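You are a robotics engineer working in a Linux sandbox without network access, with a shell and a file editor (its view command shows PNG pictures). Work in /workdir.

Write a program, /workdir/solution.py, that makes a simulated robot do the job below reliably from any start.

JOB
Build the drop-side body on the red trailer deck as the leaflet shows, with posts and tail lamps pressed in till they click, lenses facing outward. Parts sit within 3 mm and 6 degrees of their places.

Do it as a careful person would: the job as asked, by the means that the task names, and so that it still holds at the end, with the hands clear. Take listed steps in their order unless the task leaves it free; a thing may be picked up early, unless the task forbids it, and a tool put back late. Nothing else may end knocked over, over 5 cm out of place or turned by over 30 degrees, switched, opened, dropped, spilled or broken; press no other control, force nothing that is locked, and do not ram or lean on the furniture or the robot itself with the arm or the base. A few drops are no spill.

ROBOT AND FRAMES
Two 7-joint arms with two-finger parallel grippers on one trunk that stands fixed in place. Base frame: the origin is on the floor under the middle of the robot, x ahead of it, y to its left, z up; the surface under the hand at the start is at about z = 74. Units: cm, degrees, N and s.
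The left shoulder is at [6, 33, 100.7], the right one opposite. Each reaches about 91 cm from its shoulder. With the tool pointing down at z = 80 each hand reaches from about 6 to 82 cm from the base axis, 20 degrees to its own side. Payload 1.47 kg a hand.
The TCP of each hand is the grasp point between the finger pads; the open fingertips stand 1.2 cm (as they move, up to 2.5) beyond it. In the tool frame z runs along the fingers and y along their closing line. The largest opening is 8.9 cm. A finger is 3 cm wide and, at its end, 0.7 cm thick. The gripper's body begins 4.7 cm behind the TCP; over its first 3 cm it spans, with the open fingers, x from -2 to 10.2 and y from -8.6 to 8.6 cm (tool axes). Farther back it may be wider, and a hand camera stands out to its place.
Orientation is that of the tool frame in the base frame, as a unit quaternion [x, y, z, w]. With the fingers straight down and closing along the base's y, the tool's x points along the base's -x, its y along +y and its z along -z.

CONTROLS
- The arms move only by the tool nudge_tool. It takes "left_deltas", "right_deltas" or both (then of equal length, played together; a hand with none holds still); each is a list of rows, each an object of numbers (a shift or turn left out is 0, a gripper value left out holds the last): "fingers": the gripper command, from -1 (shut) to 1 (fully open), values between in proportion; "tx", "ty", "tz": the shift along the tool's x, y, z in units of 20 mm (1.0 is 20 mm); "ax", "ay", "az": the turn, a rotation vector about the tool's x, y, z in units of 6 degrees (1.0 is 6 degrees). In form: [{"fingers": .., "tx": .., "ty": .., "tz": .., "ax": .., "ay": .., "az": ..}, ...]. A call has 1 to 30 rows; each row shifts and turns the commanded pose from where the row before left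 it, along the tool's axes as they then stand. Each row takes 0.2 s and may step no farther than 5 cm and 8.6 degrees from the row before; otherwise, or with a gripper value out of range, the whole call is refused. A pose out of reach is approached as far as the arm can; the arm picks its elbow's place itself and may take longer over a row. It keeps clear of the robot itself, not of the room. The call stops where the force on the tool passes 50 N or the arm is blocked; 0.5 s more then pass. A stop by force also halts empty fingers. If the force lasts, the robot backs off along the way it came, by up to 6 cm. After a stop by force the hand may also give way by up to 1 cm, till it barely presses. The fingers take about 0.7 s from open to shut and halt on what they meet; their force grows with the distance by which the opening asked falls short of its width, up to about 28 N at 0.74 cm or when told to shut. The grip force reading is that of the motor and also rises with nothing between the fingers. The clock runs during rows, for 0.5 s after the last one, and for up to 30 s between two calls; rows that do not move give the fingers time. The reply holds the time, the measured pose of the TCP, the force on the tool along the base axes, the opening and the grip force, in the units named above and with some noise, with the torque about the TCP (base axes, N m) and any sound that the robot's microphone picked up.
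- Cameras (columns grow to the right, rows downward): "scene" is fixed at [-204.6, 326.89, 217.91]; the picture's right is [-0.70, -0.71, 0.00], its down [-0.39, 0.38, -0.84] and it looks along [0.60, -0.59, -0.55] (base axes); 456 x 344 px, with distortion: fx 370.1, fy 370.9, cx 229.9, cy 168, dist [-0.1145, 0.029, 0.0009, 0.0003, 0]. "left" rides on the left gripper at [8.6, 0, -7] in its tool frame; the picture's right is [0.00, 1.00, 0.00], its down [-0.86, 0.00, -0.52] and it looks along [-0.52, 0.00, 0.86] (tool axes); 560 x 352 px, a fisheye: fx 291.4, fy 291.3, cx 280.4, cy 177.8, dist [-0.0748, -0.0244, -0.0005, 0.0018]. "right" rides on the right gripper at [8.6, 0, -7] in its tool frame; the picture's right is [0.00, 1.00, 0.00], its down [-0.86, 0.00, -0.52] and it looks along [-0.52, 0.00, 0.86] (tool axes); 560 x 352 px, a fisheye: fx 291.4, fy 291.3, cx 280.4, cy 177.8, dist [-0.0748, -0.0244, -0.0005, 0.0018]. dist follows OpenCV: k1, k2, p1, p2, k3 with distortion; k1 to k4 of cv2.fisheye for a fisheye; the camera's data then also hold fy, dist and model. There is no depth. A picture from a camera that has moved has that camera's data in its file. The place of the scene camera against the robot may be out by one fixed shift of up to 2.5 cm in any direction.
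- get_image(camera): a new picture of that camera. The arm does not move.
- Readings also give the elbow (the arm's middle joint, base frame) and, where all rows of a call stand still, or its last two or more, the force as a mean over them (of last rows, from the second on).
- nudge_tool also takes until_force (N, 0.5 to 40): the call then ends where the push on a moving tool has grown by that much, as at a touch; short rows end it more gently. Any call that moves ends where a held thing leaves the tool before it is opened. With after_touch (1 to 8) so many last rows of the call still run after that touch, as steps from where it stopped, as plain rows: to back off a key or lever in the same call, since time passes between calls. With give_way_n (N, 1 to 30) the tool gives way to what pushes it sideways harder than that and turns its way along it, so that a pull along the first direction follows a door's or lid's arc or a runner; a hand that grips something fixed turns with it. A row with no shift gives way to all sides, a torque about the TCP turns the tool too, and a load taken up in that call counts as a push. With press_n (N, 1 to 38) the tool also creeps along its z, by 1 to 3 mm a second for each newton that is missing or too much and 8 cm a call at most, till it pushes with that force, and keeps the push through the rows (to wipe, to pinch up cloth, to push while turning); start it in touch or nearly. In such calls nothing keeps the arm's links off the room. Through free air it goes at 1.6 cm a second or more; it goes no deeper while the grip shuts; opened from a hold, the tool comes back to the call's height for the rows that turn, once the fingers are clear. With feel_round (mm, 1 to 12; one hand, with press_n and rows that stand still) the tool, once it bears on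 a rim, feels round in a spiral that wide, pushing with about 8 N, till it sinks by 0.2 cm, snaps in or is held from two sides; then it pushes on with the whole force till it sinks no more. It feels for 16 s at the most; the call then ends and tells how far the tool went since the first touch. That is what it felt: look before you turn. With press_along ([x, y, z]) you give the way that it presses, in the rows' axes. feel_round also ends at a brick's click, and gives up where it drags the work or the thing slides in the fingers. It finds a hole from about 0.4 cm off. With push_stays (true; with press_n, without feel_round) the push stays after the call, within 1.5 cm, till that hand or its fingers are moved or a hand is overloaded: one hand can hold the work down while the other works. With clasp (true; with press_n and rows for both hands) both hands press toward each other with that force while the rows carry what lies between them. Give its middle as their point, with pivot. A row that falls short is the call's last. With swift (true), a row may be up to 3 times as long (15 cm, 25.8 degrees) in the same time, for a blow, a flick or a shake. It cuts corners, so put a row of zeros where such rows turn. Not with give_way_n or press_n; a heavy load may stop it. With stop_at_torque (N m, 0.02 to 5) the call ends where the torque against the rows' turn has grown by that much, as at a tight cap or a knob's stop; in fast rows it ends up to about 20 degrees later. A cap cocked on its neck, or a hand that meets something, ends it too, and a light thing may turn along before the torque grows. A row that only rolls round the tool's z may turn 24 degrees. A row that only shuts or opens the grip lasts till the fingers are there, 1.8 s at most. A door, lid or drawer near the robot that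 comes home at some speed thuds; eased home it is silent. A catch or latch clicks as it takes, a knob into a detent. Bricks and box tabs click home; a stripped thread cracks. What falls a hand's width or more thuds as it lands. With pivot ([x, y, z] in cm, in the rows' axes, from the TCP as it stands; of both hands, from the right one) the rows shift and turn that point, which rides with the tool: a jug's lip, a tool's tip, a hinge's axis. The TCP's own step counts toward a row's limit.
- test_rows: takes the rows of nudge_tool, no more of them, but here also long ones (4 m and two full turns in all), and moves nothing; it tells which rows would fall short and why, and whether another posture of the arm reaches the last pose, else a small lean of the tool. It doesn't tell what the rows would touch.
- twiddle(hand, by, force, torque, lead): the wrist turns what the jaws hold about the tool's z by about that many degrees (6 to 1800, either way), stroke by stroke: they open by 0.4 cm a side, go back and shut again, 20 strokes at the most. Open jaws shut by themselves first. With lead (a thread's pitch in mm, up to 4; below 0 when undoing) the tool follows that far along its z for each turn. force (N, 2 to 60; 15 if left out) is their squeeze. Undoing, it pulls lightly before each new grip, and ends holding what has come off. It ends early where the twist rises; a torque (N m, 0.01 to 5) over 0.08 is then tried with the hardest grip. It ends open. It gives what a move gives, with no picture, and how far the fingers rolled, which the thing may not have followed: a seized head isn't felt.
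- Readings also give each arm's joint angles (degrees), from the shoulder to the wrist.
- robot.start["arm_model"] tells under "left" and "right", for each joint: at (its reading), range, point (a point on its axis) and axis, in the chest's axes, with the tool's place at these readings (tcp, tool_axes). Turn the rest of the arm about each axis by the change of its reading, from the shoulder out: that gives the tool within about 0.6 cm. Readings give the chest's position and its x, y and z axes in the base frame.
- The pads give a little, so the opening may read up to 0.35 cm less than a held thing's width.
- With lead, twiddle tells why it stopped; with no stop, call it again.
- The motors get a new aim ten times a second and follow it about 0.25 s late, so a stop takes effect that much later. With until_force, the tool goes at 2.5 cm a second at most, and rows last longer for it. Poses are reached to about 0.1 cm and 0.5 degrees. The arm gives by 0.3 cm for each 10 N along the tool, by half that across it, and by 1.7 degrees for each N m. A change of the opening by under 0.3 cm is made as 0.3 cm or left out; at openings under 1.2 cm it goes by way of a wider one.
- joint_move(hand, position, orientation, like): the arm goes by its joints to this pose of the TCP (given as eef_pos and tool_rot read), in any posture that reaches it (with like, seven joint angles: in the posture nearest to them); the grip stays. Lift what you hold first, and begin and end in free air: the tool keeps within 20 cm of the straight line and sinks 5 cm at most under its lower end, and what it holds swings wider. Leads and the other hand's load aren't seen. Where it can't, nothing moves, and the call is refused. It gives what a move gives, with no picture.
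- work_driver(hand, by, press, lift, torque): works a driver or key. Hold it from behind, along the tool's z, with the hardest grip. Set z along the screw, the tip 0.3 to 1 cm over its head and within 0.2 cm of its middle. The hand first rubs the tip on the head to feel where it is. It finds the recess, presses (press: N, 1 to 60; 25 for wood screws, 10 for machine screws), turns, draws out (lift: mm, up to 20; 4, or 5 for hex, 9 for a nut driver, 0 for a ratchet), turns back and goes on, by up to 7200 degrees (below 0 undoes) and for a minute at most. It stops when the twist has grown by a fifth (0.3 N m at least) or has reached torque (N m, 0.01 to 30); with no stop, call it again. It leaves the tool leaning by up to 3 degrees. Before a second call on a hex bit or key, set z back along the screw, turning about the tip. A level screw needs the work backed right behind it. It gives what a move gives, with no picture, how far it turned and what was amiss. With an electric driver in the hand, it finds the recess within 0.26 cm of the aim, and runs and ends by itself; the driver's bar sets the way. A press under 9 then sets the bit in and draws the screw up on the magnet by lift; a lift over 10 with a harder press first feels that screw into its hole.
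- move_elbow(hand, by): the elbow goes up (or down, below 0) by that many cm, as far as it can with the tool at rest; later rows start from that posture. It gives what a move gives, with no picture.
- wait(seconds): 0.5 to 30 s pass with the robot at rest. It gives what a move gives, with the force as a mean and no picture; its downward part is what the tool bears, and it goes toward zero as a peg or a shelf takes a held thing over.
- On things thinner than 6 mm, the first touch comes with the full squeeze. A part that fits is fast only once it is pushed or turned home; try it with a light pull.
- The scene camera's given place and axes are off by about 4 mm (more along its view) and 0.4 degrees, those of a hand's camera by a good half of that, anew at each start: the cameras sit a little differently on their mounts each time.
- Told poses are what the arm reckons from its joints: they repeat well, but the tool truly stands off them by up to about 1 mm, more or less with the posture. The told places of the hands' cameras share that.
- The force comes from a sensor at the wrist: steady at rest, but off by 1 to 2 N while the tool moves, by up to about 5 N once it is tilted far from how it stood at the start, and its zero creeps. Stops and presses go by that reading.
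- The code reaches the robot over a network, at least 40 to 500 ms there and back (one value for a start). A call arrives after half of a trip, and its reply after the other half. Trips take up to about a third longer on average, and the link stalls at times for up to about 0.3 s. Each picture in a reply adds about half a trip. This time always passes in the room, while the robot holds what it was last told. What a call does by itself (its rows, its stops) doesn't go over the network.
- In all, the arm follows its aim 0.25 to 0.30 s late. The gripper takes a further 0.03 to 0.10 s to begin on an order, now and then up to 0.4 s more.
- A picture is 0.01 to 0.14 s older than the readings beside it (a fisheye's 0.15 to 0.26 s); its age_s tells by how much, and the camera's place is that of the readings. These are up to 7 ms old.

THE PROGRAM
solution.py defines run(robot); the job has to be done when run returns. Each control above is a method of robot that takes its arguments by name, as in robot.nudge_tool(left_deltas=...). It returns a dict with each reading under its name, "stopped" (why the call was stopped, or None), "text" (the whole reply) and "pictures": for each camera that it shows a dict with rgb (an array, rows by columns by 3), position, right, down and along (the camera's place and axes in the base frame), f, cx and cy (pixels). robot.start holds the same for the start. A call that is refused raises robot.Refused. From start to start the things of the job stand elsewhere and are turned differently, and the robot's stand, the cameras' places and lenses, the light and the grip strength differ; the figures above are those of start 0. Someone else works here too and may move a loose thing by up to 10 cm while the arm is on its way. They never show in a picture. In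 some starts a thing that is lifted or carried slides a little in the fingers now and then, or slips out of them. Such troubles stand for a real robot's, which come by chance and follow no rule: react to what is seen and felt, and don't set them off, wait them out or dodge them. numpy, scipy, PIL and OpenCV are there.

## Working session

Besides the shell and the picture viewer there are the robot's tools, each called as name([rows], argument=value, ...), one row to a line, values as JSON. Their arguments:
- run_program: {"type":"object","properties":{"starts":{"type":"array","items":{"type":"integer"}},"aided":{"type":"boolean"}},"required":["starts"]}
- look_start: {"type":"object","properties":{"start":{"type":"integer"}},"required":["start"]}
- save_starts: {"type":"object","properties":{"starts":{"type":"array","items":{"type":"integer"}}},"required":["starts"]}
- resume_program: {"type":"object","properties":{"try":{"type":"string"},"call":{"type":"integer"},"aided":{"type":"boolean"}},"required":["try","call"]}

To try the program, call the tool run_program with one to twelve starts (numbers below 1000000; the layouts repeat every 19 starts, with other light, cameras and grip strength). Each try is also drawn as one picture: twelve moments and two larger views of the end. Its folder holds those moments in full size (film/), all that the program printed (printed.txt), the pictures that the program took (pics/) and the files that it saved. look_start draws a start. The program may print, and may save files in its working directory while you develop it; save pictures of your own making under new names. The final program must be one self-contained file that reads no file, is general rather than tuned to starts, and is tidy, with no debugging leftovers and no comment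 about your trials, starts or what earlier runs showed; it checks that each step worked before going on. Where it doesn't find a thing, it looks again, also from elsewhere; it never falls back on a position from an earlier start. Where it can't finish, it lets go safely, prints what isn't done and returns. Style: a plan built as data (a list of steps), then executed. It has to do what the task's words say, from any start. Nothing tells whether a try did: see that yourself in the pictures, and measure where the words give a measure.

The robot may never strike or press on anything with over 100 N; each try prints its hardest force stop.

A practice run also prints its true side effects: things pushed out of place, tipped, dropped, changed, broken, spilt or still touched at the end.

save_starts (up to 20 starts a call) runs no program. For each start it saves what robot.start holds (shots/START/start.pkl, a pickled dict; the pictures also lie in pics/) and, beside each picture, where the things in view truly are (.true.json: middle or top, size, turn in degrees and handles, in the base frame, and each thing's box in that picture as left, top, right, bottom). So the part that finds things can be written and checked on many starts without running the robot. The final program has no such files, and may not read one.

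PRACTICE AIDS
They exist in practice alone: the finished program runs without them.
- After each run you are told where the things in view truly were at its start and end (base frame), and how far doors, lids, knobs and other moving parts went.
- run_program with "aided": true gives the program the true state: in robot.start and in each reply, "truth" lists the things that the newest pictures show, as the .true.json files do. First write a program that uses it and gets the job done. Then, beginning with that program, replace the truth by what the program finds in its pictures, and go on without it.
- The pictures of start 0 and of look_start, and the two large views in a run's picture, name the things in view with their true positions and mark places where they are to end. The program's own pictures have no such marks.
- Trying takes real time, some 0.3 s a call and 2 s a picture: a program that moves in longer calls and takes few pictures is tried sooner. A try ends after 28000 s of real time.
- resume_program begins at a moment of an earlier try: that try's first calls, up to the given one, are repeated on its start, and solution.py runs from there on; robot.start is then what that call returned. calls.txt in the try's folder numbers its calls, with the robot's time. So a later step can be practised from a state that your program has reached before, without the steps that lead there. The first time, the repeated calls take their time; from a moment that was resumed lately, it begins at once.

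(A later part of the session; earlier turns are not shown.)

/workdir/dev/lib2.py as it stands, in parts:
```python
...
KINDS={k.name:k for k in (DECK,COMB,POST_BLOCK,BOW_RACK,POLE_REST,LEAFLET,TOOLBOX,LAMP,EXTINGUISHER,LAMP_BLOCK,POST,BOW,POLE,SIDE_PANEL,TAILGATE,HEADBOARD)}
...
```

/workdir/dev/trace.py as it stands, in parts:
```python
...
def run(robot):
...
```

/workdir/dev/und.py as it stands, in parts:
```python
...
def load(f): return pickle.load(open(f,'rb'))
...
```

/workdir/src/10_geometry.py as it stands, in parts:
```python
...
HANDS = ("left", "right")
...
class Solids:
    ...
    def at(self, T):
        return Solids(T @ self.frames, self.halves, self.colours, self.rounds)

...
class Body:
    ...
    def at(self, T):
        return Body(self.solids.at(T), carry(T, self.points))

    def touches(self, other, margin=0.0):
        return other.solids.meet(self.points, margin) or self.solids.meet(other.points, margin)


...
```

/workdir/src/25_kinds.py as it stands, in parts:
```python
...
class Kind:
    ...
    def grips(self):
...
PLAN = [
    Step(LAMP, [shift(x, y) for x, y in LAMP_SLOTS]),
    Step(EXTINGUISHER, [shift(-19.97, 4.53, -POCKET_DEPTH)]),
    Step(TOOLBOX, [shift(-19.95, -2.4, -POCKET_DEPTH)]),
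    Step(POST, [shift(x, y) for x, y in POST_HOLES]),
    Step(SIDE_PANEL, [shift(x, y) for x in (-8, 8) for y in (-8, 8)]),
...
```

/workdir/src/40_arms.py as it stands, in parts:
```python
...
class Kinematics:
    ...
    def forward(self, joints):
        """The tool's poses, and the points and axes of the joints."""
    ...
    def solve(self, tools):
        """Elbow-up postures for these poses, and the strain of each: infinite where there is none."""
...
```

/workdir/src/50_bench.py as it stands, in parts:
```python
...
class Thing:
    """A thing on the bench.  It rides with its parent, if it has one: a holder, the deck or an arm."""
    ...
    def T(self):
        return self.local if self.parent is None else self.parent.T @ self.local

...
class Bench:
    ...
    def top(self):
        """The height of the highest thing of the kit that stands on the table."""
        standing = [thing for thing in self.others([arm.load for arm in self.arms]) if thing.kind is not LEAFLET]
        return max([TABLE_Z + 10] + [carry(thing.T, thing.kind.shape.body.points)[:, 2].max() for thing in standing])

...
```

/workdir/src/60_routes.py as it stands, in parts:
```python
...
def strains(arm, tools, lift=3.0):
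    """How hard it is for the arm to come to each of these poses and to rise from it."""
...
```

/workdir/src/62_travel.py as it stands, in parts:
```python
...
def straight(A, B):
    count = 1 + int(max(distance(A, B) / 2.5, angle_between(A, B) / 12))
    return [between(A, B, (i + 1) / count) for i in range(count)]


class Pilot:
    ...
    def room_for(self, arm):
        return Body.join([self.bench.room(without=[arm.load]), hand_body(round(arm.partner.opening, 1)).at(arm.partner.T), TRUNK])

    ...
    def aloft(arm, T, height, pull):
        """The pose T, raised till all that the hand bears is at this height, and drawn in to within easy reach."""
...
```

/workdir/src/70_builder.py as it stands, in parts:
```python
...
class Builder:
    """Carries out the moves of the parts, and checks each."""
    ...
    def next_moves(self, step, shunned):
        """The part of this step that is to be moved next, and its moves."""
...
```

View /workdir/v/a.png

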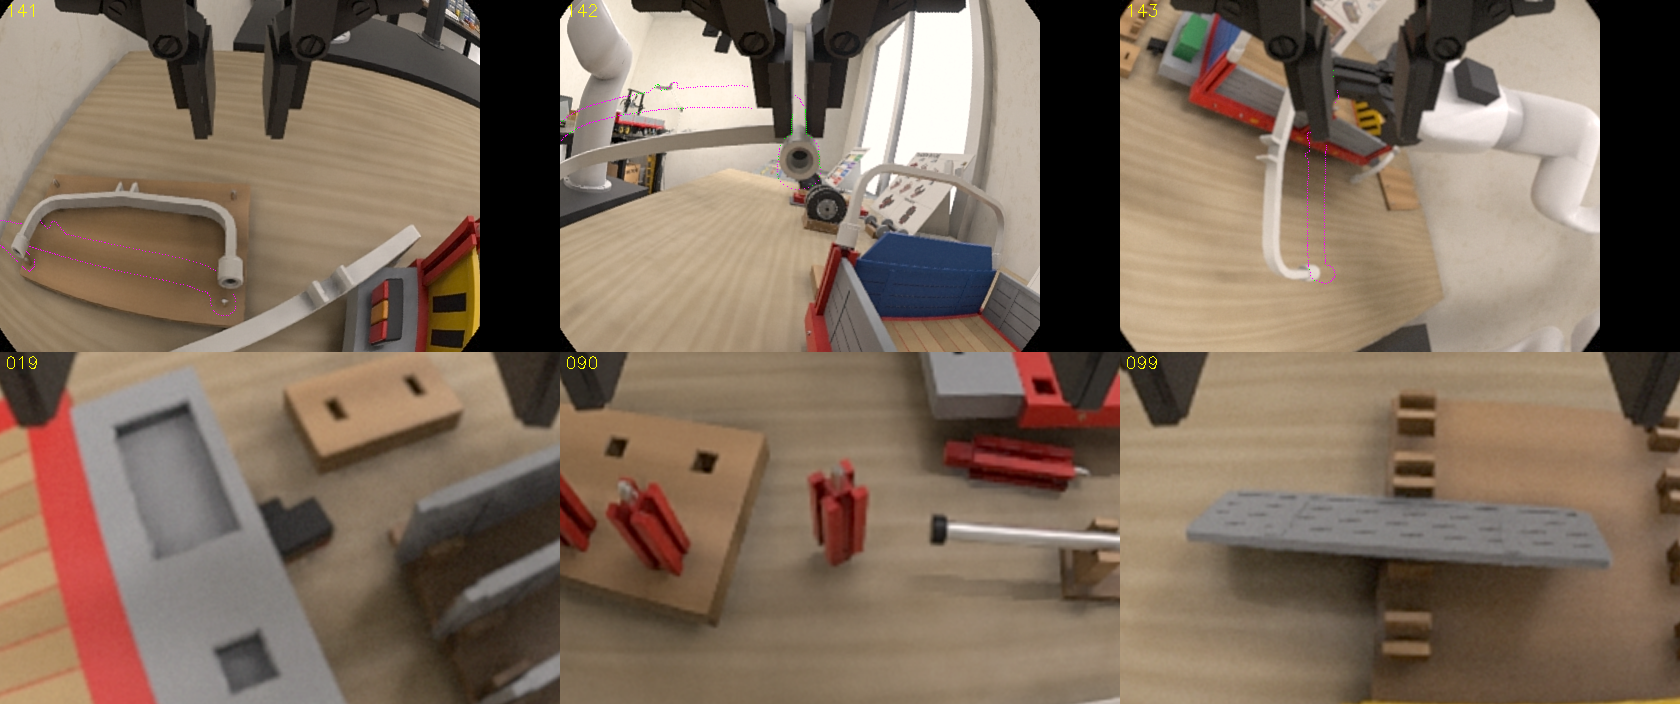

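```bash
cd /workdir/dev; cat >> lib2.py <<'EOF'
def snap(run,call,start=None):
    d=load(f'/workdir/runs/{run}/s_{call:04d}.pkl')
    class Rb: start=load(f"/workdir/shots/{int(run.split('start')[1])%19}/start.pkl")
    Rb.start.update({k:v for k,v in d['start'].items() if k!='pictures'})
    B=Builder(Rb); b=B.bench; b.clutter=d['clutter']; b.things=[Thing(KINDS[n],l) for n,l,_,_ in d['things']]; b.deck=b.things[0]
    for t,(_,_,p,seat) in zip(b.things,d['things']):
        t.parent=None if p is None else b.arms[HANDS.index(p)] if isinstance(p,str) else b.things[p]; t.seat=None if seat is None else PLAN[seat[0]].seats[seat[1]]
        if isinstance(p,str): t.parent.load=t
    for t,(lost,so) in zip(b.things,d['extra']): t.lost=lost; t.socket=so and (b.things[so[0]],so[1])
    for a,(m,aim,bal,g,tm) in zip(b.arms,d['arms']):
        a.mount,a.aim,a.T=m,aim,aim; a.joints=a.kinematics.solve(aim)[0][0]; a.grip=None if g is None else a.load.kind.grips[g]
        if a.grip: a.opening=a.grip.width
    return B
def desc(r):
    o=''
    for m in r:
        t=m.place@m.grip.tool; o+=f"{m.act[0]}{m.arm.hand[0].upper()}{np.degrees(np.arccos(np.clip(-t[2,2],-1,1))):.0f}"; st=strains(m.arm,t)[0]; o+=(f'({st:.0f})' if st>8 else '')+'-'
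    return o[:-1]
EOF
cat > y32.py <<'EOF'
from lib2 import *
for call,k in((215,2),(407,4)):
    B=snap('020_start2',call); t=time.time(); part,moves=B.next_moves(PLAN[k],[]); m=moves[0]; arm=m.arm; target=m.place@m.grip.tool
    print(desc(moves),'%.1fs'%(time.time()-t),target[:3].round(2),arm.kinematics.solve(target))
    room,body=B.pilot.room_for(arm),arm.body
    for pull, rise in sorted(itertools.product((0, 8, 16, 28), (3, 8, 15)), key=sum)[:4]:
        (first, here, _), (last, there, reached) = (B.pilot.aloft(arm, T, B.bench.top() + rise, pull) for T in (arm.aim, target))
        swing = arm.kinematics.forward(np.linspace(here, there, 3 + int(abs(there - here).max() / 8)))[0]
        print(pull,rise,reached,last[:3,3],[int(body.at(T).touches(room,1.5)) for T in swing],[int(body.at(T).touches(room)) for T in straight(target,last)],arm.partner.T[:3,3])
EOF
OMP_NUM_THREADS=1 python y32.py
```

```text
oL90-tR90-sR0 0.1s [[  68.93 -288.57    0.     50.  ]
 [  -0.     -0.     -1.      2.4 ]
 [ 288.57   68.93   -0.     86.  ]] (array([[   8.24,   35.16,    0.  ,  122.15,   97.59,   86.84, -144.09]]), array([0.]))
0 3 False [  50.      2.4  2128.15] [0, 0, 0, 0, 0, 0, 0, 0, 0, 0, 0, 0] [0, 0, 0, 0, 0, 0, 0, 0, 0, 0, 0, 0, 0, 0, 0, 0, 0, 0, 0, 0, 0, 0, 0, 0, 0, 0, 0, 0, 0, 0, 0, 0, 0, 0, 0, 0, 0, 0, 0, 0, 0, 0, 0, 0, 0, 0, 0, 0, 0, 0, 0, 0, 0, 0, 0, 0, 0, 0, 0, 0, 0, 0, 0, 0, 0, 0, 0, 0, 0, 0, 0, 0, 0, 0, 0, 0, 0, 0, 0, 0, 0, 0, 0, 0, 0, 0, 0, 0, 0, 0, 0, 0, 0, 0, 0, 0, 0, 0, 0, 0, 0, 0, 0, 0, 0, 0, 0, 0, 0, 0, 0, 0, 0, 0, 0, 0, 0, 0, 0, 0, 0, 0, 0, 0, 0, 0, 0, 0, 0, 0, 0, 0, 0, 0, 0, 0, 0, 0, 0, 0, 0, 0, 0, 0, 0, 0, 0, 0, 0, 0, 0, 0, 0, 0, 0, 0, 0, 0, 0, 0, 0, 0, 0, 0, 0, 0, 1, 1, 0, 0, 1, 0, 0, 0, 0, 0, 0, 0, 0, 0, 0, 0, 0, 0, 0, 0, 0, 0, 0, 0, 0, 0, 0, 0, 0, 0, 0, 0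, 0, 0, 0, 0, 0, 0, 0, 0, 0, 0, 0, 0, 0, 0, 0, 0, 0, 0, 0, 0, 0, 0, 0, 0, 0, 0, 0, 0, 0, 0, 0, 0, 0, 0, 0, 0, 0, 0, 0, 0, 0, 0, 0, 0, 0, 0, 0, 0, 0, 0, 0, 0, 0, 0, 0, 0, 0, 0, 0, 0, 0, 0, 0, 0, 0, 0, 0, 0, 0, 0, 0, 0, 0, 0, 0, 0, 0, 0, 0, 0, 0, 0, 0, 0, 0, 0, 0, 0, 0, 0, 0, 0, 0, 0, 0, 0, 0, 0, 0, 0, 0, 0, 0, 0, 0, 0, 0, 0, 0, 0, 0, 0, 0, 0, 0, 0, 0, 0, 0, 0, 0, 0, 0, 0, 0, 0, 0, 0, 0, 0, 0, 0, 0, 0, 0, 0, 0, 0, 0, 0, 0, 0, 0, 0, 0, 0, 0, 0, 0, 0, 0, 0, 0, 0, 0, 0, 0, 0, 0, 0, 0, 0, 0, 0, 0, 0, 0, 0, 0, 0, 0, 0, 0, 0, 0, 0, 0, 0, 0, 0, 0, 0, 0, 0, 0, 0, 0, 0, 0, 0, 0, 0, 0, 0, 0, 0, 0, 0, 0, 0, 0, 0, 0, 0, 0, 0, 0, 0, 0, 0, 0, 0, 0, 0, 0, 0, 0, 0, 0, 0, 0, 0, 0, 0, 0, 0, 0, 0, 0, 0, 0, 0, 0, 0, 0, 0, 0, 0, 0, 0, 0, 0, 0, 0, 0, 0, 0, 0, 0, 0, 0, 0, 0, 0, 0, 0, 0, 0, 0, 0, 0, 0, 0, 0, 0, 0, 0, 0, 0, 0, 0, 0, 0, 0, 0, 0, 0, 0, 0, 0, 0, 0, 0, 0, 0, 0, 0, 0, 0, 0, 0, 0, 0, 0, 0, 0, 0, 0, 0, 0, 0, 0, 0, 0, 0, 0, 0, 0, 0, 0, 0, 0, 0, 0, 0, 0, 0, 0, 0, 0, 0, 0, 0, 0, 0, 0, 0, 0, 0, 0, 0, 0, 0, 0, 0, 0, 0, 0, 0, 0, 0, 0, 0, 0, 0, 0, 0, 0, 0, 0, 0, 0, 0, 0, 0, 0, 0, 0, 0, 0, 0, 0, 0, 0, 0, 0, 0, 0, 0, 0, 0, 0, 0, 0, 0, 0, 0, 0, 0, 0, 0, 0, 0, 0, 0, 0, 0, 0, 0, 0, 0, 0, 0, 0, 0, 0, 0, 0, 0, 0, 0, 0, 0, 0, 0, 0, 0, 0, 0, 0, 0, 0, 0, 0, 0, 0, 0, 0, 0, 0, 0, 0, 0, 0, 0, 0, 0, 0, 0, 0, 0, 0, 0, 0, 0, 0, 0, 0, 0, 0, 0, 0, 0, 0, 0, 0, 0, 0, 0, 0, 0, 0, 0, 0, 0, 0, 0, 0, 0, 0, 1, 1, 0, 0, 0, 0, 0, 0, 0, 0, 0, 0, 0, 0, 0, 0, 0, 0, 0, 0, 0, 0, 0, 0, 0, 0, 0, 0, 0, 0, 0, 0, 0, 0, 0, 0, 0, 0, 0, 0, 0, 0, 0, 0, 0, 0, 0, 0, 0, 0, 0, 0, 0, 0, 0, 0, 0, 0, 0, 0, 0, 0, 0, 0, 0, 0, 0, 0, 0, 0, 0, 0, 0, 0, 0, 0, 0, 0, 0, 0, 0, 0, 0, 0, 0, 0, 0, 0, 0, 0, 0, 0, 0, 0, 0, 0, 0, 0, 0, 0, 0, 0, 0, 0, 0, 0, 0, 0, 0, 0, 0, 0, 0, 0, 0, 0, 0, 0, 0, 0, 0, 0, 0, 0, 0, 0, 0, 0, 0, 0, 0, 0, 0, 0, 0, 0, 0, 0, 0, 0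, 0, 0, 0, 0, 0, 0, 0, 0, 0, 0, 0, 0, 0, 0, 0, 0, 0, 0, 0] [ 27. -40. 108.]
0 8 False [  50.      2.4  2133.15] [0, 0, 0, 0, 0, 0, 0, 0, 0, 0, 0, 0, 0] [0, 0, 0, 0, 0, 0, 0, 0, 0, 0, 0, 0, 0, 0, 0, 0, 0, 0, 0, 0, 0, 0, 0, 0, 0, 0, 0, 0, 0, 0, 0, 0, 0, 0, 0, 0, 0, 0, 0, 0, 0, 0, 0, 0, 0, 0, 0, 0, 0, 0, 0, 0, 0, 0, 0, 0, 0, 0, 0, 0, 0, 0, 0, 0, 0, 0, 0, 0, 0, 0, 0, 0, 0, 0, 0, 0, 0, 0, 0, 0, 0, 0, 0, 0, 0, 0, 0, 0, 0, 0, 0, 0, 0, 0, 0, 0, 0, 0, 0, 0, 0, 0, 0, 0, 0, 0, 0, 0, 0, 0, 0, 0, 0, 0, 0, 0, 0, 0, 0, 0, 0, 0, 0, 0, 0, 0, 0, 0, 0, 0, 0, 0, 0, 0, 0, 0, 0, 0, 0, 0, 0, 0, 0, 0, 0, 0, 0, 0, 0, 0, 0, 0, 0, 0, 0, 0, 0, 0, 0, 0, 0, 0, 0, 0, 0, 0, 1, 1, 0, 0, 1, 0, 0, 0, 0, 0, 0, 0, 0, 0, 0, 0, 0, 0, 0, 0, 0, 0, 0, 0, 0, 0, 0, 0, 0, 0, 0, 0, 0, 0, 0, 0, 0, 0, 0, 0, 0, 0, 0, 0, 0, 0, 0, 0, 0, 0, 0, 0, 0, 0, 0, 0, 0, 0, 0, 0, 0, 0, 0, 0, 0, 0, 0, 0, 0, 0, 0, 0, 0, 0, 0, 0, 0, 0, 0, 0, 0, 0, 0, 0, 0, 0, 0, 0, 0, 0, 0, 0, 0, 0, 0, 0, 0, 0, 0, 0, 0, 0, 0, 0, 0, 0, 0, 0, 0, 0, 0, 0, 0, 0, 0, 0, 0, 0, 0, 0, 0, 0, 0, 0, 0, 0, 0, 0, 0, 0, 0, 0, 0, 0, 0, 0, 0, 0, 0, 0, 0, 0, 0, 0, 0, 0, 0, 0, 0, 0, 0, 0, 0, 0, 0, 0, 0, 0, 0, 0, 0, 0, 0, 0, 0, 0, 0, 0, 0, 0, 0, 0, 0, 0, 0, 0, 0, 0, 0, 0, 0, 0, 0, 0, 0, 0, 0, 0, 0, 0, 0, 0, 0, 0, 0, 0, 0, 0, 0, 0, 0, 0, 0, 0, 0, 0, 0, 0, 0, 0, 0, 0, 0, 0, 0, 0, 0, 0, 0, 0, 0, 0, 0, 0, 0, 0, 0, 0, 0, 0, 0, 0, 0, 0, 0, 0, 0, 0, 0, 0, 0, 0, 0, 0, 0, 0, 0, 0, 0, 0, 0, 0, 0, 0, 0, 0, 0, 0, 0, 0, 0, 0, 0, 0, 0, 0, 0, 0, 0, 0, 0, 0, 0, 0, 0, 0, 0, 0, 0, 0, 0, 0, 0, 0, 0, 0, 0, 0, 0, 0, 0, 0, 0, 0, 0, 0, 0, 0, 0, 0, 0, 0, 0, 0, 0, 0, 0, 0, 0, 0, 0, 0, 0, 0, 0, 0, 0, 0, 0, 0, 0, 0, 0, 0, 0, 0, 0, 0, 0, 0, 0, 0, 0, 0, 0, 0, 0, 0, 0, 0, 0, 0, 0, 0, 0, 0, 0, 0, 0, 0, 0, 0, 0, 0, 0, 0, 0, 0, 0, 0, 0, 0, 0, 0, 0, 0, 0, 0, 0, 0, 0, 0, 0, 0, 0, 0, 0, 0, 0, 0, 0, 0, 0, 0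, 0, 0, 0, 0, 0, 0, 0, 0, 0, 0, 0, 0, 0, 0, 0, 0, 0, 0, 0, 0, 0, 0, 0, 0, 0, 0, 0, 0, 0, 0, 0, 0, 0, 0, 0, 0, 0, 0, 0, 0, 0, 0, 0, 0, 0, 0, 0, 0, 0, 0, 0, 0, 0, 0, 0, 0, 0, 0, 0, 0, 0, 0, 0, 0, 0, 0, 0, 0, 0, 0, 0, 0, 0, 0, 0, 0, 0, 0, 0, 0, 0, 0, 0, 0, 0, 0, 0, 0, 0, 0, 0, 0, 0, 0, 0, 0, 0, 0, 0, 0, 0, 0, 0, 0, 0, 0, 0, 0, 1, 1, 0, 0, 0, 0, 0, 0, 0, 0, 0, 0, 0, 0, 0, 0, 0, 0, 0, 0, 0, 0, 0, 0, 0, 0, 0, 0, 0, 0, 0, 0, 0, 0, 0, 0, 0, 0, 0, 0, 0, 0, 0, 0, 0, 0, 0, 0, 0, 0, 0, 0, 0, 0, 0, 0, 0, 0, 0, 0, 0, 0, 0, 0, 0, 0, 0, 0, 0, 0, 0, 0, 0, 0, 0, 0, 0, 0, 0, 0, 0, 0, 0, 0, 0, 0, 0, 0, 0, 0, 0, 0, 0, 0, 0, 0, 0, 0, 0, 0, 0, 0, 0, 0, 0, 0, 0, 0, 0, 0, 0, 0, 0, 0, 0, 0, 0, 0, 0, 0, 0, 0, 0, 0, 0, 0, 0, 0, 0, 0, 0, 0, 0, 0, 0, 0, 0, 0, 0, 0, 0, 0, 0, 0, 0, 0, 0, 0, 0, 0, 0, 0, 0, 0, 0, 0, 0, 0, 0, 0, 0] [ 27. -40. 108.]
8 3 False [  47.66   10.05 2128.15] [0, 0, 0, 0, 0, 0, 0, 0, 0, 0, 0, 0, 0, 0] [0, 0, 0, 0, 0, 0, 0, 0, 0, 0, 0, 0, 0, 0, 0, 0, 0, 0, 0, 0, 0, 0, 0, 0, 0, 0, 0, 0, 0, 0, 0, 0, 0, 0, 0, 0, 0, 0, 0, 0, 0, 0, 0, 0, 0, 0, 0, 0, 0, 0, 0, 0, 0, 0, 0, 0, 0, 0, 0, 0, 0, 0, 0, 0, 0, 0, 0, 0, 0, 0, 0, 0, 0, 0, 0, 0, 0, 0, 0, 0, 0, 0, 0, 0, 0, 0, 0, 0, 0, 0, 0, 0, 0, 0, 0, 0, 0, 0, 0, 0, 0, 0, 0, 0, 0, 0, 0, 0, 0, 0, 0, 0, 0, 0, 0, 0, 0, 0, 0, 0, 0, 0, 0, 0, 0, 0, 0, 0, 0, 0, 0, 0, 0, 0, 0, 0, 0, 0, 0, 0, 0, 0, 0, 0, 0, 0, 0, 0, 0, 0, 0, 0, 0, 0, 0, 0, 0, 0, 0, 0, 0, 0, 0, 0, 0, 0, 1, 1, 0, 0, 0, 0, 0, 0, 0, 0, 0, 0, 0, 0, 0, 0, 0, 0, 0, 0, 0, 0, 0, 0, 0, 0, 0, 0, 0, 0, 0, 0, 0, 0, 0, 0, 0, 0, 0, 0, 0, 0, 0, 0, 0, 0, 0, 0, 0, 0, 0, 0, 0, 0, 0, 0, 0, 0, 0, 0, 0, 0, 0, 0, 0, 0, 0, 0, 0, 0, 0, 0, 0, 0, 0, 0, 0, 0, 0, 0, 0, 0, 0, 0, 0, 0, 0, 0, 0, 0, 0, 0, 0, 0, 0, 0, 0, 0, 0, 0, 0, 0, 0, 0, 0, 0, 0, 0, 0, 0, 0, 0, 0, 0, 0, 0, 0, 0, 0, 0, 0, 0, 0, 0, 0, 0, 0, 0, 0, 0, 0, 0, 0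, 0, 0, 0, 0, 0, 0, 0, 0, 0, 0, 0, 0, 0, 0, 0, 0, 0, 0, 0, 0, 0, 0, 0, 0, 0, 0, 0, 0, 0, 0, 0, 0, 0, 0, 0, 0, 0, 0, 0, 0, 0, 0, 0, 0, 0, 0, 0, 0, 0, 0, 0, 0, 0, 0, 0, 0, 0, 0, 0, 0, 0, 0, 0, 0, 0, 0, 0, 0, 0, 0, 0, 0, 0, 0, 0, 0, 0, 0, 0, 0, 0, 0, 0, 0, 0, 0, 0, 0, 0, 0, 0, 0, 0, 0, 0, 0, 0, 0, 0, 0, 0, 0, 0, 0, 0, 0, 0, 0, 0, 0, 0, 0, 0, 0, 0, 0, 0, 0, 0, 0, 0, 0, 0, 0, 0, 0, 0, 0, 0, 0, 0, 0, 0, 0, 0, 0, 0, 0, 0, 0, 0, 0, 0, 0, 0, 0, 0, 0, 0, 0, 0, 0, 0, 0, 0, 0, 0, 0, 0, 0, 0, 0, 0, 0, 0, 0, 0, 0, 0, 0, 0, 0, 0, 0, 0, 0, 0, 0, 0, 0, 0, 0, 0, 0, 0, 0, 0, 0, 0, 0, 0, 0, 0, 0, 0, 0, 0, 0, 0, 0, 0, 0, 0, 0, 0, 0, 0, 0, 0, 0, 0, 0, 0, 0, 0, 0, 0, 0, 0, 0, 0, 0, 0, 0, 0, 0, 0, 0, 0, 0, 0, 0, 0, 0, 0, 0, 0, 0, 0, 0, 0, 0, 0, 0, 0, 0, 0, 0, 0, 0, 0, 0, 0, 0, 0, 0, 0, 0, 0, 0, 0, 0, 0, 0, 0, 0, 0, 0, 0, 0, 0, 0, 0, 0, 0, 0, 0, 0, 0, 0, 0, 0, 0, 0, 0, 0, 0, 0, 0, 0, 0, 0, 0, 0, 0, 0, 0, 0, 0, 0, 0, 0, 0, 0, 0, 0, 0, 0, 0, 0, 0, 0, 0, 0, 0, 0, 0, 0, 0, 0, 0, 0, 0, 0, 0, 0, 0, 0, 0, 0, 0, 0, 0, 0, 0, 0, 0, 0, 0, 0, 0, 0, 0, 0, 0, 0, 0, 0, 0, 0, 0, 0, 0, 0, 0, 0, 0, 0, 0, 1, 1, 0, 0, 0, 0, 0, 0, 0, 0, 0, 0, 0, 0, 0, 0, 0, 0, 0, 0, 0, 0, 0, 0, 0, 0, 0, 0, 0, 0, 0, 0, 0, 0, 0, 0, 0, 0, 0, 0, 0, 0, 0, 0, 0, 0, 0, 0, 0, 0, 0, 0, 0, 0, 0, 0, 0, 0, 0, 0, 0, 0, 0, 0, 0, 0, 0, 0, 0, 0, 0, 0, 0, 0, 0, 0, 0, 0, 0, 0, 0, 0, 0, 0, 0, 0, 0, 0, 0, 0, 0, 0, 0, 0, 0, 0, 0, 0, 0, 0, 0, 0, 0, 0, 0, 0, 0, 0, 0, 0, 0, 0, 0, 0, 0, 0, 0, 0, 0, 0, 0, 0, 0, 0, 0, 0, 0, 0, 0, 0, 0, 0, 0, 0, 0, 0, 0, 0, 0, 0, 0, 0, 0, 0, 0, 0, 0, 0, 0, 0, 0, 0, 0, 0, 0, 0, 0, 0, 0] [ 27. -40. 108.]
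0 15 False [  50.      2.4  2140.15] [0, 0, 0, 0, 0, 0, 0, 0, 0, 0, 0, 0, 0, 0] [0, 0, 0, 0, 0, 0, 0, 0, 0, 0, 0, 0, 0, 0, 0, 0, 0, 0, 0, 0, 0, 0, 0, 0, 0, 0, 0, 0, 0, 0, 0, 0, 0, 0, 0, 0, 0, 0, 0, 0, 0, 0, 0, 0, 0, 0, 0, 0, 0, 0, 0, 0, 0, 0, 0, 0, 0, 0, 0, 0, 0, 0, 0, 0, 0, 0, 0, 0, 0, 0, 0, 0, 0, 0, 0, 0, 0, 0, 0, 0, 0, 0, 0, 0, 0, 0, 0, 0, 0, 0, 0, 0, 0, 0, 0, 0, 0, 0, 0, 0, 0, 0, 0, 0, 0, 0, 0, 0, 0, 0, 0, 0, 0, 0, 0, 0, 0, 0, 0, 0, 0, 0, 0, 0, 0, 0, 0, 0, 0, 0, 0, 0, 0, 0, 0, 0, 0, 0, 0, 0, 0, 0, 0, 0, 0, 0, 0, 0, 0, 0, 0, 0, 0, 0, 0, 0, 0, 0, 0, 0, 0, 0, 0, 0, 0, 0, 1, 1, 0, 0, 1, 0, 0, 0, 0, 0, 0, 0, 0, 0, 0, 0, 0, 0, 0, 0, 0, 0, 0, 0, 0, 0, 0, 0, 0, 0, 0, 0, 0, 0, 0, 0, 0, 0, 0, 0, 0, 0, 0, 0, 0, 0, 0, 0, 0, 0, 0, 0, 0, 0, 0, 0, 0, 0, 0, 0, 0, 0, 0, 0, 0, 0, 0, 0, 0, 0, 0, 0, 0, 0, 0, 0, 0, 0, 0, 0, 0, 0, 0, 0, 0, 0, 0, 0, 0, 0, 0, 0, 0, 0, 0, 0, 0, 0, 0, 0, 0, 0, 0, 0, 0, 0, 0, 0, 0, 0, 0, 0, 0, 0, 0, 0, 0, 0, 0, 0, 0, 0, 0, 0, 0, 0, 0, 0, 0, 0, 0, 0, 0, 0, 0, 0, 0, 0, 0, 0, 0, 0, 0, 0, 0, 0, 0, 0, 0, 0, 0, 0, 0, 0, 0, 0, 0, 0, 0, 0, 0, 0, 0, 0, 0, 0, 0, 0, 0, 0, 0, 0, 0, 0, 0, 0, 0, 0, 0, 0, 0, 0, 0, 0, 0, 0, 0, 0, 0, 0, 0, 0, 0, 0, 0, 0, 0, 0, 0, 0, 0, 0, 0, 0, 0, 0, 0, 0, 0, 0, 0, 0, 0, 0, 0, 0, 0, 0, 0, 0, 0, 0, 0, 0, 0, 0, 0, 0, 0, 0, 0, 0, 0, 0, 0, 0, 0, 0, 0, 0, 0, 0, 0, 0, 0, 0, 0, 0, 0, 0, 0, 0, 0, 0, 0, 0, 0, 0, 0, 0, 0, 0, 0, 0, 0, 0, 0, 0, 0, 0, 0, 0, 0, 0, 0, 0, 0, 0, 0, 0, 0, 0, 0, 0, 0, 0, 0, 0, 0, 0, 0, 0, 0, 0, 0, 0, 0, 0, 0, 0, 0, 0, 0, 0, 0, 0, 0, 0, 0, 0, 0, 0, 0, 0, 0, 0, 0, 0, 0, 0, 0, 0, 0, 0, 0, 0, 0, 0, 0, 0, 0, 0, 0, 0, 0, 0, 0, 0, 0, 0, 0, 0, 0, 0, 0, 0, 0, 0, 0, 0, 0, 0, 0, 0, 0, 0, 0, 0, 0, 0, 0, 0, 0, 0, 0, 0, 0, 0, 0, 0, 0, 0, 0, 0, 0, 0, 0, 0, 0, 0, 0, 0, 0, 0, 0, 0, 0, 0, 0, 0, 0, 0, 0, 0, 0, 0, 0, 0, 0, 0, 0, 0, 0, 0, 0, 0, 0, 0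, 0, 0, 0, 0, 0, 0, 0, 0, 0, 0, 0, 0, 0, 0, 0, 0, 0, 0, 0, 0, 0, 0, 0, 0, 0, 0, 0, 0, 0, 0, 0, 0, 0, 0, 0, 0, 0, 0, 0, 0, 0, 0, 0, 0, 0, 0, 0, 0, 0, 0, 0, 0, 0, 0, 0, 0, 0, 0, 0, 0, 0, 0, 0, 0, 0, 0, 0, 0, 0, 0, 0, 0, 0, 0, 0, 0, 0, 0, 0, 0, 0, 0, 0, 0, 1, 1, 0, 0, 0, 0, 0, 0, 0, 0, 0, 0, 0, 0, 0, 0, 0, 0, 0, 0, 0, 0, 0, 0, 0, 0, 0, 0, 0, 0, 0, 0, 0, 0, 0, 0, 0, 0, 0, 0, 0, 0, 0, 0, 0, 0, 0, 0, 0, 0, 0, 0, 0, 0, 0, 0, 0, 0, 0, 0, 0, 0, 0, 0, 0, 0, 0, 0, 0, 0, 0, 0, 0, 0, 0, 0, 0, 0, 0, 0, 0, 0, 0, 0, 0, 0, 0, 0, 0, 0, 0, 0, 0, 0, 0, 0, 0, 0, 0, 0, 0, 0, 0, 0, 0, 0, 0, 0, 0, 0, 0, 0, 0, 0, 0, 0, 0, 0, 0, 0, 0, 0, 0, 0, 0, 0, 0, 0, 0, 0, 0, 0, 0, 0, 0, 0, 0, 0, 0, 0, 0, 0, 0, 0, 0, 0, 0, 0, 0, 0, 0, 0, 0, 0, 0, 0, 0, 0, 0, 0, 0, 0, 0, 0] [ 27. -40. 108.]
oL90-tR90-sR0 0.7s [[   0.   -221.39   -0.     58.  ]
 [  -0.     -0.     -1.      2.9 ]
 [ 221.39    0.     -0.     92.  ]] (array([[   6.53,   35.99,    0.  ,  108.01,   95.28,   86.18, -144.2 ]]), array([0.]))
0 3 False [  58.      2.9  1759.47] [0, 0, 0, 0, 0, 0, 0, 0, 0, 0, 0, 0, 0] [1, 1, 1, 1, 1, 1, 1, 1, 1, 1, 1, 1, 1, 1, 1, 1, 1, 1, 1, 1, 1, 1, 1, 0, 0, 0, 0, 0, 0, 0, 0, 0, 0, 0, 0, 0, 0, 0, 0, 1, 1, 1, 1, 1, 1, 1, 1, 1, 1, 1, 1, 1, 1, 1, 1, 1, 1, 1, 1, 1, 1, 1, 1, 1, 1, 1, 1, 1, 1, 1, 1, 1, 1, 1, 1, 1, 1, 1, 1, 1, 1, 1, 1, 1, 1, 1, 1, 1, 1, 1, 1, 1, 1, 1, 1, 1, 1, 1, 1, 1, 1, 1, 1, 1, 1, 1, 1, 1, 1, 1, 1, 1, 1, 1, 1, 1, 1, 1, 1, 1, 1, 1, 1, 1, 1, 1, 1, 1, 1, 1, 1, 1, 1, 1, 1, 1, 1, 1, 1, 1, 1, 1, 1, 1, 1, 1, 1, 1, 1, 1, 1, 1, 1, 1, 1, 1, 1, 1, 1, 1, 1, 1, 1, 1, 1, 1, 1, 1, 1, 1, 1, 1, 1, 1, 1, 1, 1, 1, 1, 1, 1, 1, 1, 1, 1, 1, 1, 1, 1, 1, 1, 0, 0, 0, 0, 0, 0, 0, 0, 1, 1, 1, 1, 1, 1, 1, 1, 1, 1, 1, 1, 1, 1, 1, 1, 1, 1, 1, 1, 1, 1, 1, 1, 1, 1, 1, 1, 1, 1, 1, 1, 1, 1, 1, 1, 1, 1, 1, 1, 1, 1, 1, 1, 1, 1, 1, 1, 1, 1, 1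, 1, 1, 1, 1, 1, 1, 1, 1, 1, 1, 1, 1, 1, 1, 1, 1, 1, 1, 1, 1, 1, 1, 1, 1, 1, 1, 1, 1, 1, 1, 1, 1, 1, 1, 1, 1, 1, 1, 1, 1, 1, 1, 1, 1, 1, 1, 1, 1, 1, 1, 1, 1, 1, 1, 1, 1, 0, 0, 0, 0, 0, 0, 0, 0, 0, 0, 0, 0, 0, 0, 0, 0, 0, 1, 1, 1, 1, 1, 1, 1, 1, 1, 1, 1, 1, 1, 1, 1, 1, 1, 1, 1, 1, 1, 1, 1, 1, 1, 1, 1, 1, 1, 1, 1, 1, 1, 1, 1, 1, 1, 1, 1, 1, 1, 1, 1, 1, 1, 1, 1, 1, 1, 1, 1, 1, 1, 1, 1, 1, 1, 1, 1, 1, 1, 1, 1, 1, 1, 1, 1, 1, 1, 1, 1, 1, 1, 1, 1, 1, 1, 1, 1, 1, 1, 1, 1, 1, 1, 1, 1, 1, 1, 1, 1, 1, 1, 1, 1, 1, 1, 1, 1, 1, 1, 1, 1, 1, 1, 1, 1, 1, 1, 1, 1, 1, 1, 1, 1, 1, 1, 1, 1, 1, 1, 1, 1, 1, 1, 1, 1, 1, 1, 1, 1, 1, 1, 1, 1, 1, 1, 1, 1, 1, 1, 1, 1, 1, 1, 1, 1, 1, 1, 1, 1, 1, 1, 1, 1, 1, 1, 1, 1, 1, 1, 1, 1, 1, 1, 1, 1, 1, 1, 1, 1, 1, 1, 1, 1, 1, 1, 1, 0, 0, 0, 0, 0, 0, 0, 0, 0, 0, 0, 0, 0, 0, 0, 0, 0, 1, 1, 1, 1, 1, 1, 1, 1, 1, 1, 1, 1, 1, 1, 1, 1, 1, 1, 1, 1, 1, 1, 1, 1, 1, 1, 1, 1, 1, 1, 1, 1, 1, 1, 1, 1, 1, 1, 1, 1, 1, 1, 1, 1, 1, 1, 1, 1, 1, 1, 1, 1, 1, 1, 1, 1, 1, 1, 1, 1, 1, 1, 1, 1, 1, 1, 1, 1, 1, 1, 1, 1, 1, 1, 1, 1, 1, 1, 1, 1, 1, 1, 1, 1, 1, 1, 1, 1, 1, 1, 1, 1, 1, 1, 1, 1, 1, 1, 1, 1, 1, 1, 1, 1, 1, 1, 1, 1, 1, 1, 1, 1, 1, 1, 1, 1, 1, 1, 1, 1, 1, 1, 1, 1, 1, 1, 1, 1, 1, 1, 1, 1, 1, 1, 1, 1, 1, 1, 1, 1, 1, 1, 1, 1, 1, 1, 1, 1, 1] [ 27. -40. 108.]
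0 8 False [  58.      2.9  1764.47] [0, 0, 0, 0, 0, 0, 0, 0, 0, 0, 0, 0, 0] [1, 1, 1, 1, 1, 1, 1, 1, 1, 1, 1, 1, 1, 1, 1, 1, 1, 1, 1, 1, 1, 1, 1, 0, 0, 0, 0, 0, 0, 0, 0, 0, 0, 0, 0, 0, 0, 0, 0, 1, 1, 1, 1, 1, 1, 1, 1, 1, 1, 1, 1, 1, 1, 1, 1, 1, 1, 1, 1, 1, 1, 1, 1, 1, 1, 1, 1, 1, 1, 1, 1, 1, 1, 1, 1, 1, 1, 1, 1, 1, 1, 1, 1, 1, 1, 1, 1, 1, 1, 1, 1, 1, 1, 1, 1, 1, 1, 1, 1, 1, 1, 1, 1, 1, 1, 1, 1, 1, 1, 1, 1, 1, 1, 1, 1, 1, 1, 1, 1, 1, 1, 1, 1, 1, 1, 1, 1, 1, 1, 1, 1, 1, 1, 1, 1, 1, 1, 1, 1, 1, 1, 1, 1, 1, 1, 1, 1, 1, 1, 1, 1, 1, 1, 1, 1, 1, 1, 1, 1, 1, 1, 1, 1, 1, 1, 1, 1, 1, 1, 1, 1, 1, 1, 1, 1, 1, 1, 1, 1, 1, 1, 1, 1, 1, 1, 1, 1, 1, 1, 1, 1, 0, 0, 0, 0, 0, 0, 0, 0, 1, 1, 1, 1, 1, 1, 1, 1, 1, 1, 1, 1, 1, 1, 1, 1, 1, 1, 1, 1, 1, 1, 1, 1, 1, 1, 1, 1, 1, 1, 1, 1, 1, 1, 1, 1, 1, 1, 1, 1, 1, 1, 1, 1, 1, 1, 1, 1, 1, 1, 1, 1, 1, 1, 1, 1, 1, 1, 1, 1, 1, 1, 1, 1, 1, 1, 1, 1, 1, 1, 1, 1, 1, 1, 1, 1, 1, 1, 1, 1, 1, 1, 1, 1, 1, 1, 1, 1, 1, 1, 1, 1, 1, 1, 1, 1, 1, 1, 1, 1, 1, 1, 1, 1, 1, 1, 1, 0, 0, 0, 0, 0, 0, 0, 0, 0, 0, 0, 0, 0, 0, 0, 0, 0, 1, 1, 1, 1, 1, 1, 1, 1, 1, 1, 1, 1, 1, 1, 1, 1, 1, 1, 1, 1, 1, 1, 1, 1, 1, 1, 1, 1, 1, 1, 1, 1, 1, 1, 1, 1, 1, 1, 1, 1, 1, 1, 1, 1, 1, 1, 1, 1, 1, 1, 1, 1, 1, 1, 1, 1, 1, 1, 1, 1, 1, 1, 1, 1, 1, 1, 1, 1, 1, 1, 1, 1, 1, 1, 1, 1, 1, 1, 1, 1, 1, 1, 1, 1, 1, 1, 1, 1, 1, 1, 1, 1, 1, 1, 1, 1, 1, 1, 1, 1, 1, 1, 1, 1, 1, 1, 1, 1, 1, 1, 1, 1, 1, 1, 1, 1, 1, 1, 1, 1, 1, 1, 1, 1, 1, 1, 1, 1, 1, 1, 1, 1, 1, 1, 1, 1, 1, 1, 1, 1, 1, 1, 1, 1, 1, 1, 1, 1, 1, 1, 1, 1, 1, 1, 1, 1, 1, 1, 1, 1, 1, 1, 1, 1, 1, 1, 1, 1, 1, 1, 1, 1, 1, 1, 1, 1, 1, 1, 0, 0, 0, 0, 0, 0, 0, 0, 0, 0, 0, 0, 0, 0, 0, 0, 0, 1, 1, 1, 1, 1, 1, 1, 1, 1, 1, 1, 1, 1, 1, 1, 1, 1, 1, 1, 1, 1, 1, 1, 1, 1, 1, 1, 1, 1, 1, 1, 1, 1, 1, 1, 1, 1, 1, 1, 1, 1, 1, 1, 1, 1, 1, 1, 1, 1, 1, 1, 1, 1, 1, 1, 1, 1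, 1, 1, 1, 1, 1, 1, 1, 1, 1, 1, 1, 1, 1, 1, 1, 1, 1, 1, 1, 1, 1, 1, 1, 1, 1, 1, 1, 1, 1, 1, 1, 1, 1, 1, 1, 1, 1, 1, 1, 1, 1, 1, 1, 1, 1, 1, 1, 1, 1, 1, 1, 1, 1, 1, 1, 1, 1, 1, 1, 1, 1, 1, 1, 1, 1, 1, 1, 1, 1, 1, 1, 1, 1, 1, 1, 1, 1, 1, 1, 1, 1, 1, 1, 1, 1, 1, 1, 1, 1, 1, 1, 1, 1, 1] [ 27. -40. 108.]
8 3 False [  53.27    9.35 1759.47] [0, 0, 0, 0, 0, 0, 0, 0, 0, 0, 0, 0, 0, 0, 0, 0] [1, 1, 1, 1, 1, 1, 1, 1, 1, 1, 1, 1, 1, 1, 1, 1, 1, 1, 1, 1, 1, 1, 1, 0, 0, 0, 0, 0, 0, 0, 0, 0, 0, 0, 0, 0, 0, 0, 0, 1, 1, 1, 1, 1, 1, 1, 1, 1, 1, 1, 1, 1, 1, 1, 1, 1, 1, 1, 1, 1, 1, 1, 1, 1, 1, 1, 1, 1, 1, 1, 1, 1, 1, 1, 1, 1, 1, 1, 1, 1, 1, 1, 1, 1, 1, 1, 1, 1, 1, 1, 1, 1, 1, 1, 1, 1, 1, 1, 1, 1, 1, 1, 1, 1, 1, 1, 1, 1, 1, 1, 1, 1, 1, 1, 1, 1, 1, 1, 1, 1, 1, 1, 1, 1, 1, 1, 1, 1, 1, 1, 1, 1, 1, 1, 1, 1, 1, 1, 1, 1, 1, 1, 1, 1, 1, 1, 1, 1, 1, 1, 1, 1, 1, 1, 1, 1, 1, 1, 1, 1, 1, 1, 1, 1, 1, 1, 1, 1, 1, 1, 1, 1, 1, 1, 1, 1, 1, 1, 1, 1, 1, 1, 1, 1, 1, 1, 1, 1, 1, 1, 1, 0, 0, 0, 0, 0, 0, 0, 0, 1, 1, 1, 1, 1, 1, 1, 1, 1, 1, 1, 1, 1, 1, 1, 1, 1, 1, 1, 1, 1, 1, 1, 1, 1, 1, 1, 1, 1, 1, 1, 1, 1, 1, 1, 1, 1, 1, 1, 1, 1, 1, 1, 1, 1, 1, 1, 1, 1, 1, 1, 1, 1, 1, 1, 1, 1, 1, 1, 1, 1, 1, 1, 1, 1, 1, 1, 1, 1, 1, 1, 1, 1, 1, 1, 1, 1, 1, 1, 1, 1, 1, 1, 1, 1, 1, 1, 1, 1, 1, 1, 1, 1, 1, 1, 1, 1, 1, 1, 1, 1, 1, 1, 1, 1, 1, 1, 0, 0, 0, 0, 0, 0, 0, 0, 0, 0, 0, 0, 0, 0, 0, 0, 0, 1, 1, 1, 1, 1, 1, 1, 1, 1, 1, 1, 1, 1, 1, 1, 1, 1, 1, 1, 1, 1, 1, 1, 1, 1, 1, 1, 1, 1, 1, 1, 1, 1, 1, 1, 1, 1, 1, 1, 1, 1, 1, 1, 1, 1, 1, 1, 1, 1, 1, 1, 1, 1, 1, 1, 1, 1, 1, 1, 1, 1, 1, 1, 1, 1, 1, 1, 1, 1, 1, 1, 1, 1, 1, 1, 1, 1, 1, 1, 1, 1, 1, 1, 1, 1, 1, 1, 1, 1, 1, 1, 1, 1, 1, 1, 1, 1, 1, 1, 1, 1, 1, 1, 1, 1, 1, 1, 1, 1, 1, 1, 1, 1, 1, 1, 1, 1, 1, 1, 1, 1, 1, 1, 1, 1, 1, 1, 1, 1, 1, 1, 1, 1, 1, 1, 1, 1, 1, 1, 1, 1, 1, 1, 1, 1, 1, 1, 1, 1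, 1, 1, 1, 1, 1, 1, 1, 1, 1, 1, 1, 1, 1, 1, 1, 1, 1, 1, 1, 1, 1, 1, 1, 1, 1, 1, 1, 1, 1, 0, 0, 0, 0, 0, 0, 0, 0, 0, 0, 0, 0, 0, 0, 0, 0, 0, 1, 1, 1, 1, 1, 1, 1, 1, 1, 1, 1, 1, 1, 1, 1, 1, 1, 1, 1, 1, 1, 1, 1, 1, 1, 1, 1, 1, 1, 1, 1, 1, 1, 1, 1, 1, 1, 1, 1, 1, 1, 1, 1, 1, 1, 1, 1, 1, 1, 1, 1, 1, 1, 1, 1, 1, 1, 1, 1, 1, 1, 1, 1, 1, 1, 1, 1, 1, 1, 1, 1, 1, 1, 1, 1, 1, 1, 1, 1, 1, 1, 1, 1, 1, 1, 1, 1, 1, 1, 1, 1, 1, 1, 1, 1, 1, 1, 1, 1, 1, 1, 1, 1, 1, 1, 1, 1, 1, 1, 1, 1, 1, 1, 1, 1, 1, 1, 1, 1, 1, 1, 1, 1, 1, 1, 1, 1, 1, 1, 1, 1, 1, 1, 1, 1, 1, 1, 1, 1, 1, 1, 1, 1, 1, 1, 1, 1, 1, 1] [ 27. -40. 108.]
0 15 False [  58.      2.9  1771.47] [0, 0, 0, 0, 0, 0, 0, 0, 0, 0, 0, 0, 0] [1, 1, 1, 1, 1, 1, 1, 1, 1, 1, 1, 1, 1, 1, 1, 1, 1, 1, 1, 1, 1, 1, 1, 0, 0, 0, 0, 0, 0, 0, 0, 0, 0, 0, 0, 0, 0, 0, 0, 1, 1, 1, 1, 1, 1, 1, 1, 1, 1, 1, 1, 1, 1, 1, 1, 1, 1, 1, 1, 1, 1, 1, 1, 1, 1, 1, 1, 1, 1, 1, 1, 1, 1, 1, 1, 1, 1, 1, 1, 1, 1, 1, 1, 1, 1, 1, 1, 1, 1, 1, 1, 1, 1, 1, 1, 1, 1, 1, 1, 1, 1, 1, 1, 1, 1, 1, 1, 1, 1, 1, 1, 1, 1, 1, 1, 1, 1, 1, 1, 1, 1, 1, 1, 1, 1, 1, 1, 1, 1, 1, 1, 1, 1, 1, 1, 1, 1, 1, 1, 1, 1, 1, 1, 1, 1, 1, 1, 1, 1, 1, 1, 1, 1, 1, 1, 1, 1, 1, 1, 1, 1, 1, 1, 1, 1, 1, 1, 1, 1, 1, 1, 1, 1, 1, 1, 1, 1, 1, 1, 1, 1, 1, 1, 1, 1, 1, 1, 1, 1, 1, 1, 0, 0, 0, 0, 0, 0, 0, 0, 1, 1, 1, 1, 1, 1, 1, 1, 1, 1, 1, 1, 1, 1, 1, 1, 1, 1, 1, 1, 1, 1, 1, 1, 1, 1, 1, 1, 1, 1, 1, 1, 1, 1, 1, 1, 1, 1, 1, 1, 1, 1, 1, 1, 1, 1, 1, 1, 1, 1, 1, 1, 1, 1, 1, 1, 1, 1, 1, 1, 1, 1, 1, 1, 1, 1, 1, 1, 1, 1, 1, 1, 1, 1, 1, 1, 1, 1, 1, 1, 1, 1, 1, 1, 1, 1, 1, 1, 1, 1, 1, 1, 1, 1, 1, 1, 1, 1, 1, 1, 1, 1, 1, 1, 1, 1, 1, 0, 0, 0, 0, 0, 0, 0, 0, 0, 0, 0, 0, 0, 0, 0, 0, 0, 1, 1, 1, 1, 1, 1, 1, 1, 1, 1, 1, 1, 1, 1, 1, 1, 1, 1, 1, 1, 1, 1, 1, 1, 1, 1, 1, 1, 1, 1, 1, 1, 1, 1, 1, 1, 1, 1, 1, 1, 1, 1, 1, 1, 1, 1, 1, 1, 1, 1,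 1, 1, 1, 1, 1, 1, 1, 1, 1, 1, 1, 1, 1, 1, 1, 1, 1, 1, 1, 1, 1, 1, 1, 1, 1, 1, 1, 1, 1, 1, 1, 1, 1, 1, 1, 1, 1, 1, 1, 1, 1, 1, 1, 1, 1, 1, 1, 1, 1, 1, 1, 1, 1, 1, 1, 1, 1, 1, 1, 1, 1, 1, 1, 1, 1, 1, 1, 1, 1, 1, 1, 1, 1, 1, 1, 1, 1, 1, 1, 1, 1, 1, 1, 1, 1, 1, 1, 1, 1, 1, 1, 1, 1, 1, 1, 1, 1, 1, 1, 1, 1, 1, 1, 1, 1, 1, 1, 1, 1, 1, 1, 1, 1, 1, 1, 1, 1, 1, 1, 1, 1, 1, 1, 1, 1, 1, 1, 1, 0, 0, 0, 0, 0, 0, 0, 0, 0, 0, 0, 0, 0, 0, 0, 0, 0, 1, 1, 1, 1, 1, 1, 1, 1, 1, 1, 1, 1, 1, 1, 1, 1, 1, 1, 1, 1, 1, 1, 1, 1, 1, 1, 1, 1, 1, 1, 1, 1, 1, 1, 1, 1, 1, 1, 1, 1, 1, 1, 1, 1, 1, 1, 1, 1, 1, 1, 1, 1, 1, 1, 1, 1, 1, 1, 1, 1, 1, 1, 1, 1, 1, 1, 1, 1, 1, 1, 1, 1, 1, 1, 1, 1, 1, 1, 1, 1, 1, 1, 1, 1, 1, 1, 1, 1, 1, 1, 1, 1, 1, 1, 1, 1, 1, 1, 1, 1, 1, 1, 1, 1, 1, 1, 1, 1, 1, 1, 1, 1, 1, 1, 1, 1, 1, 1, 1, 1, 1, 1, 1, 1, 1, 1, 1, 1, 1, 1, 1, 1, 1, 1, 1, 1, 1, 1, 1, 1, 1, 1, 1, 1, 1, 1, 1, 1, 1, 1, 1, 1, 1, 1] [ 27. -40. 108.]
```

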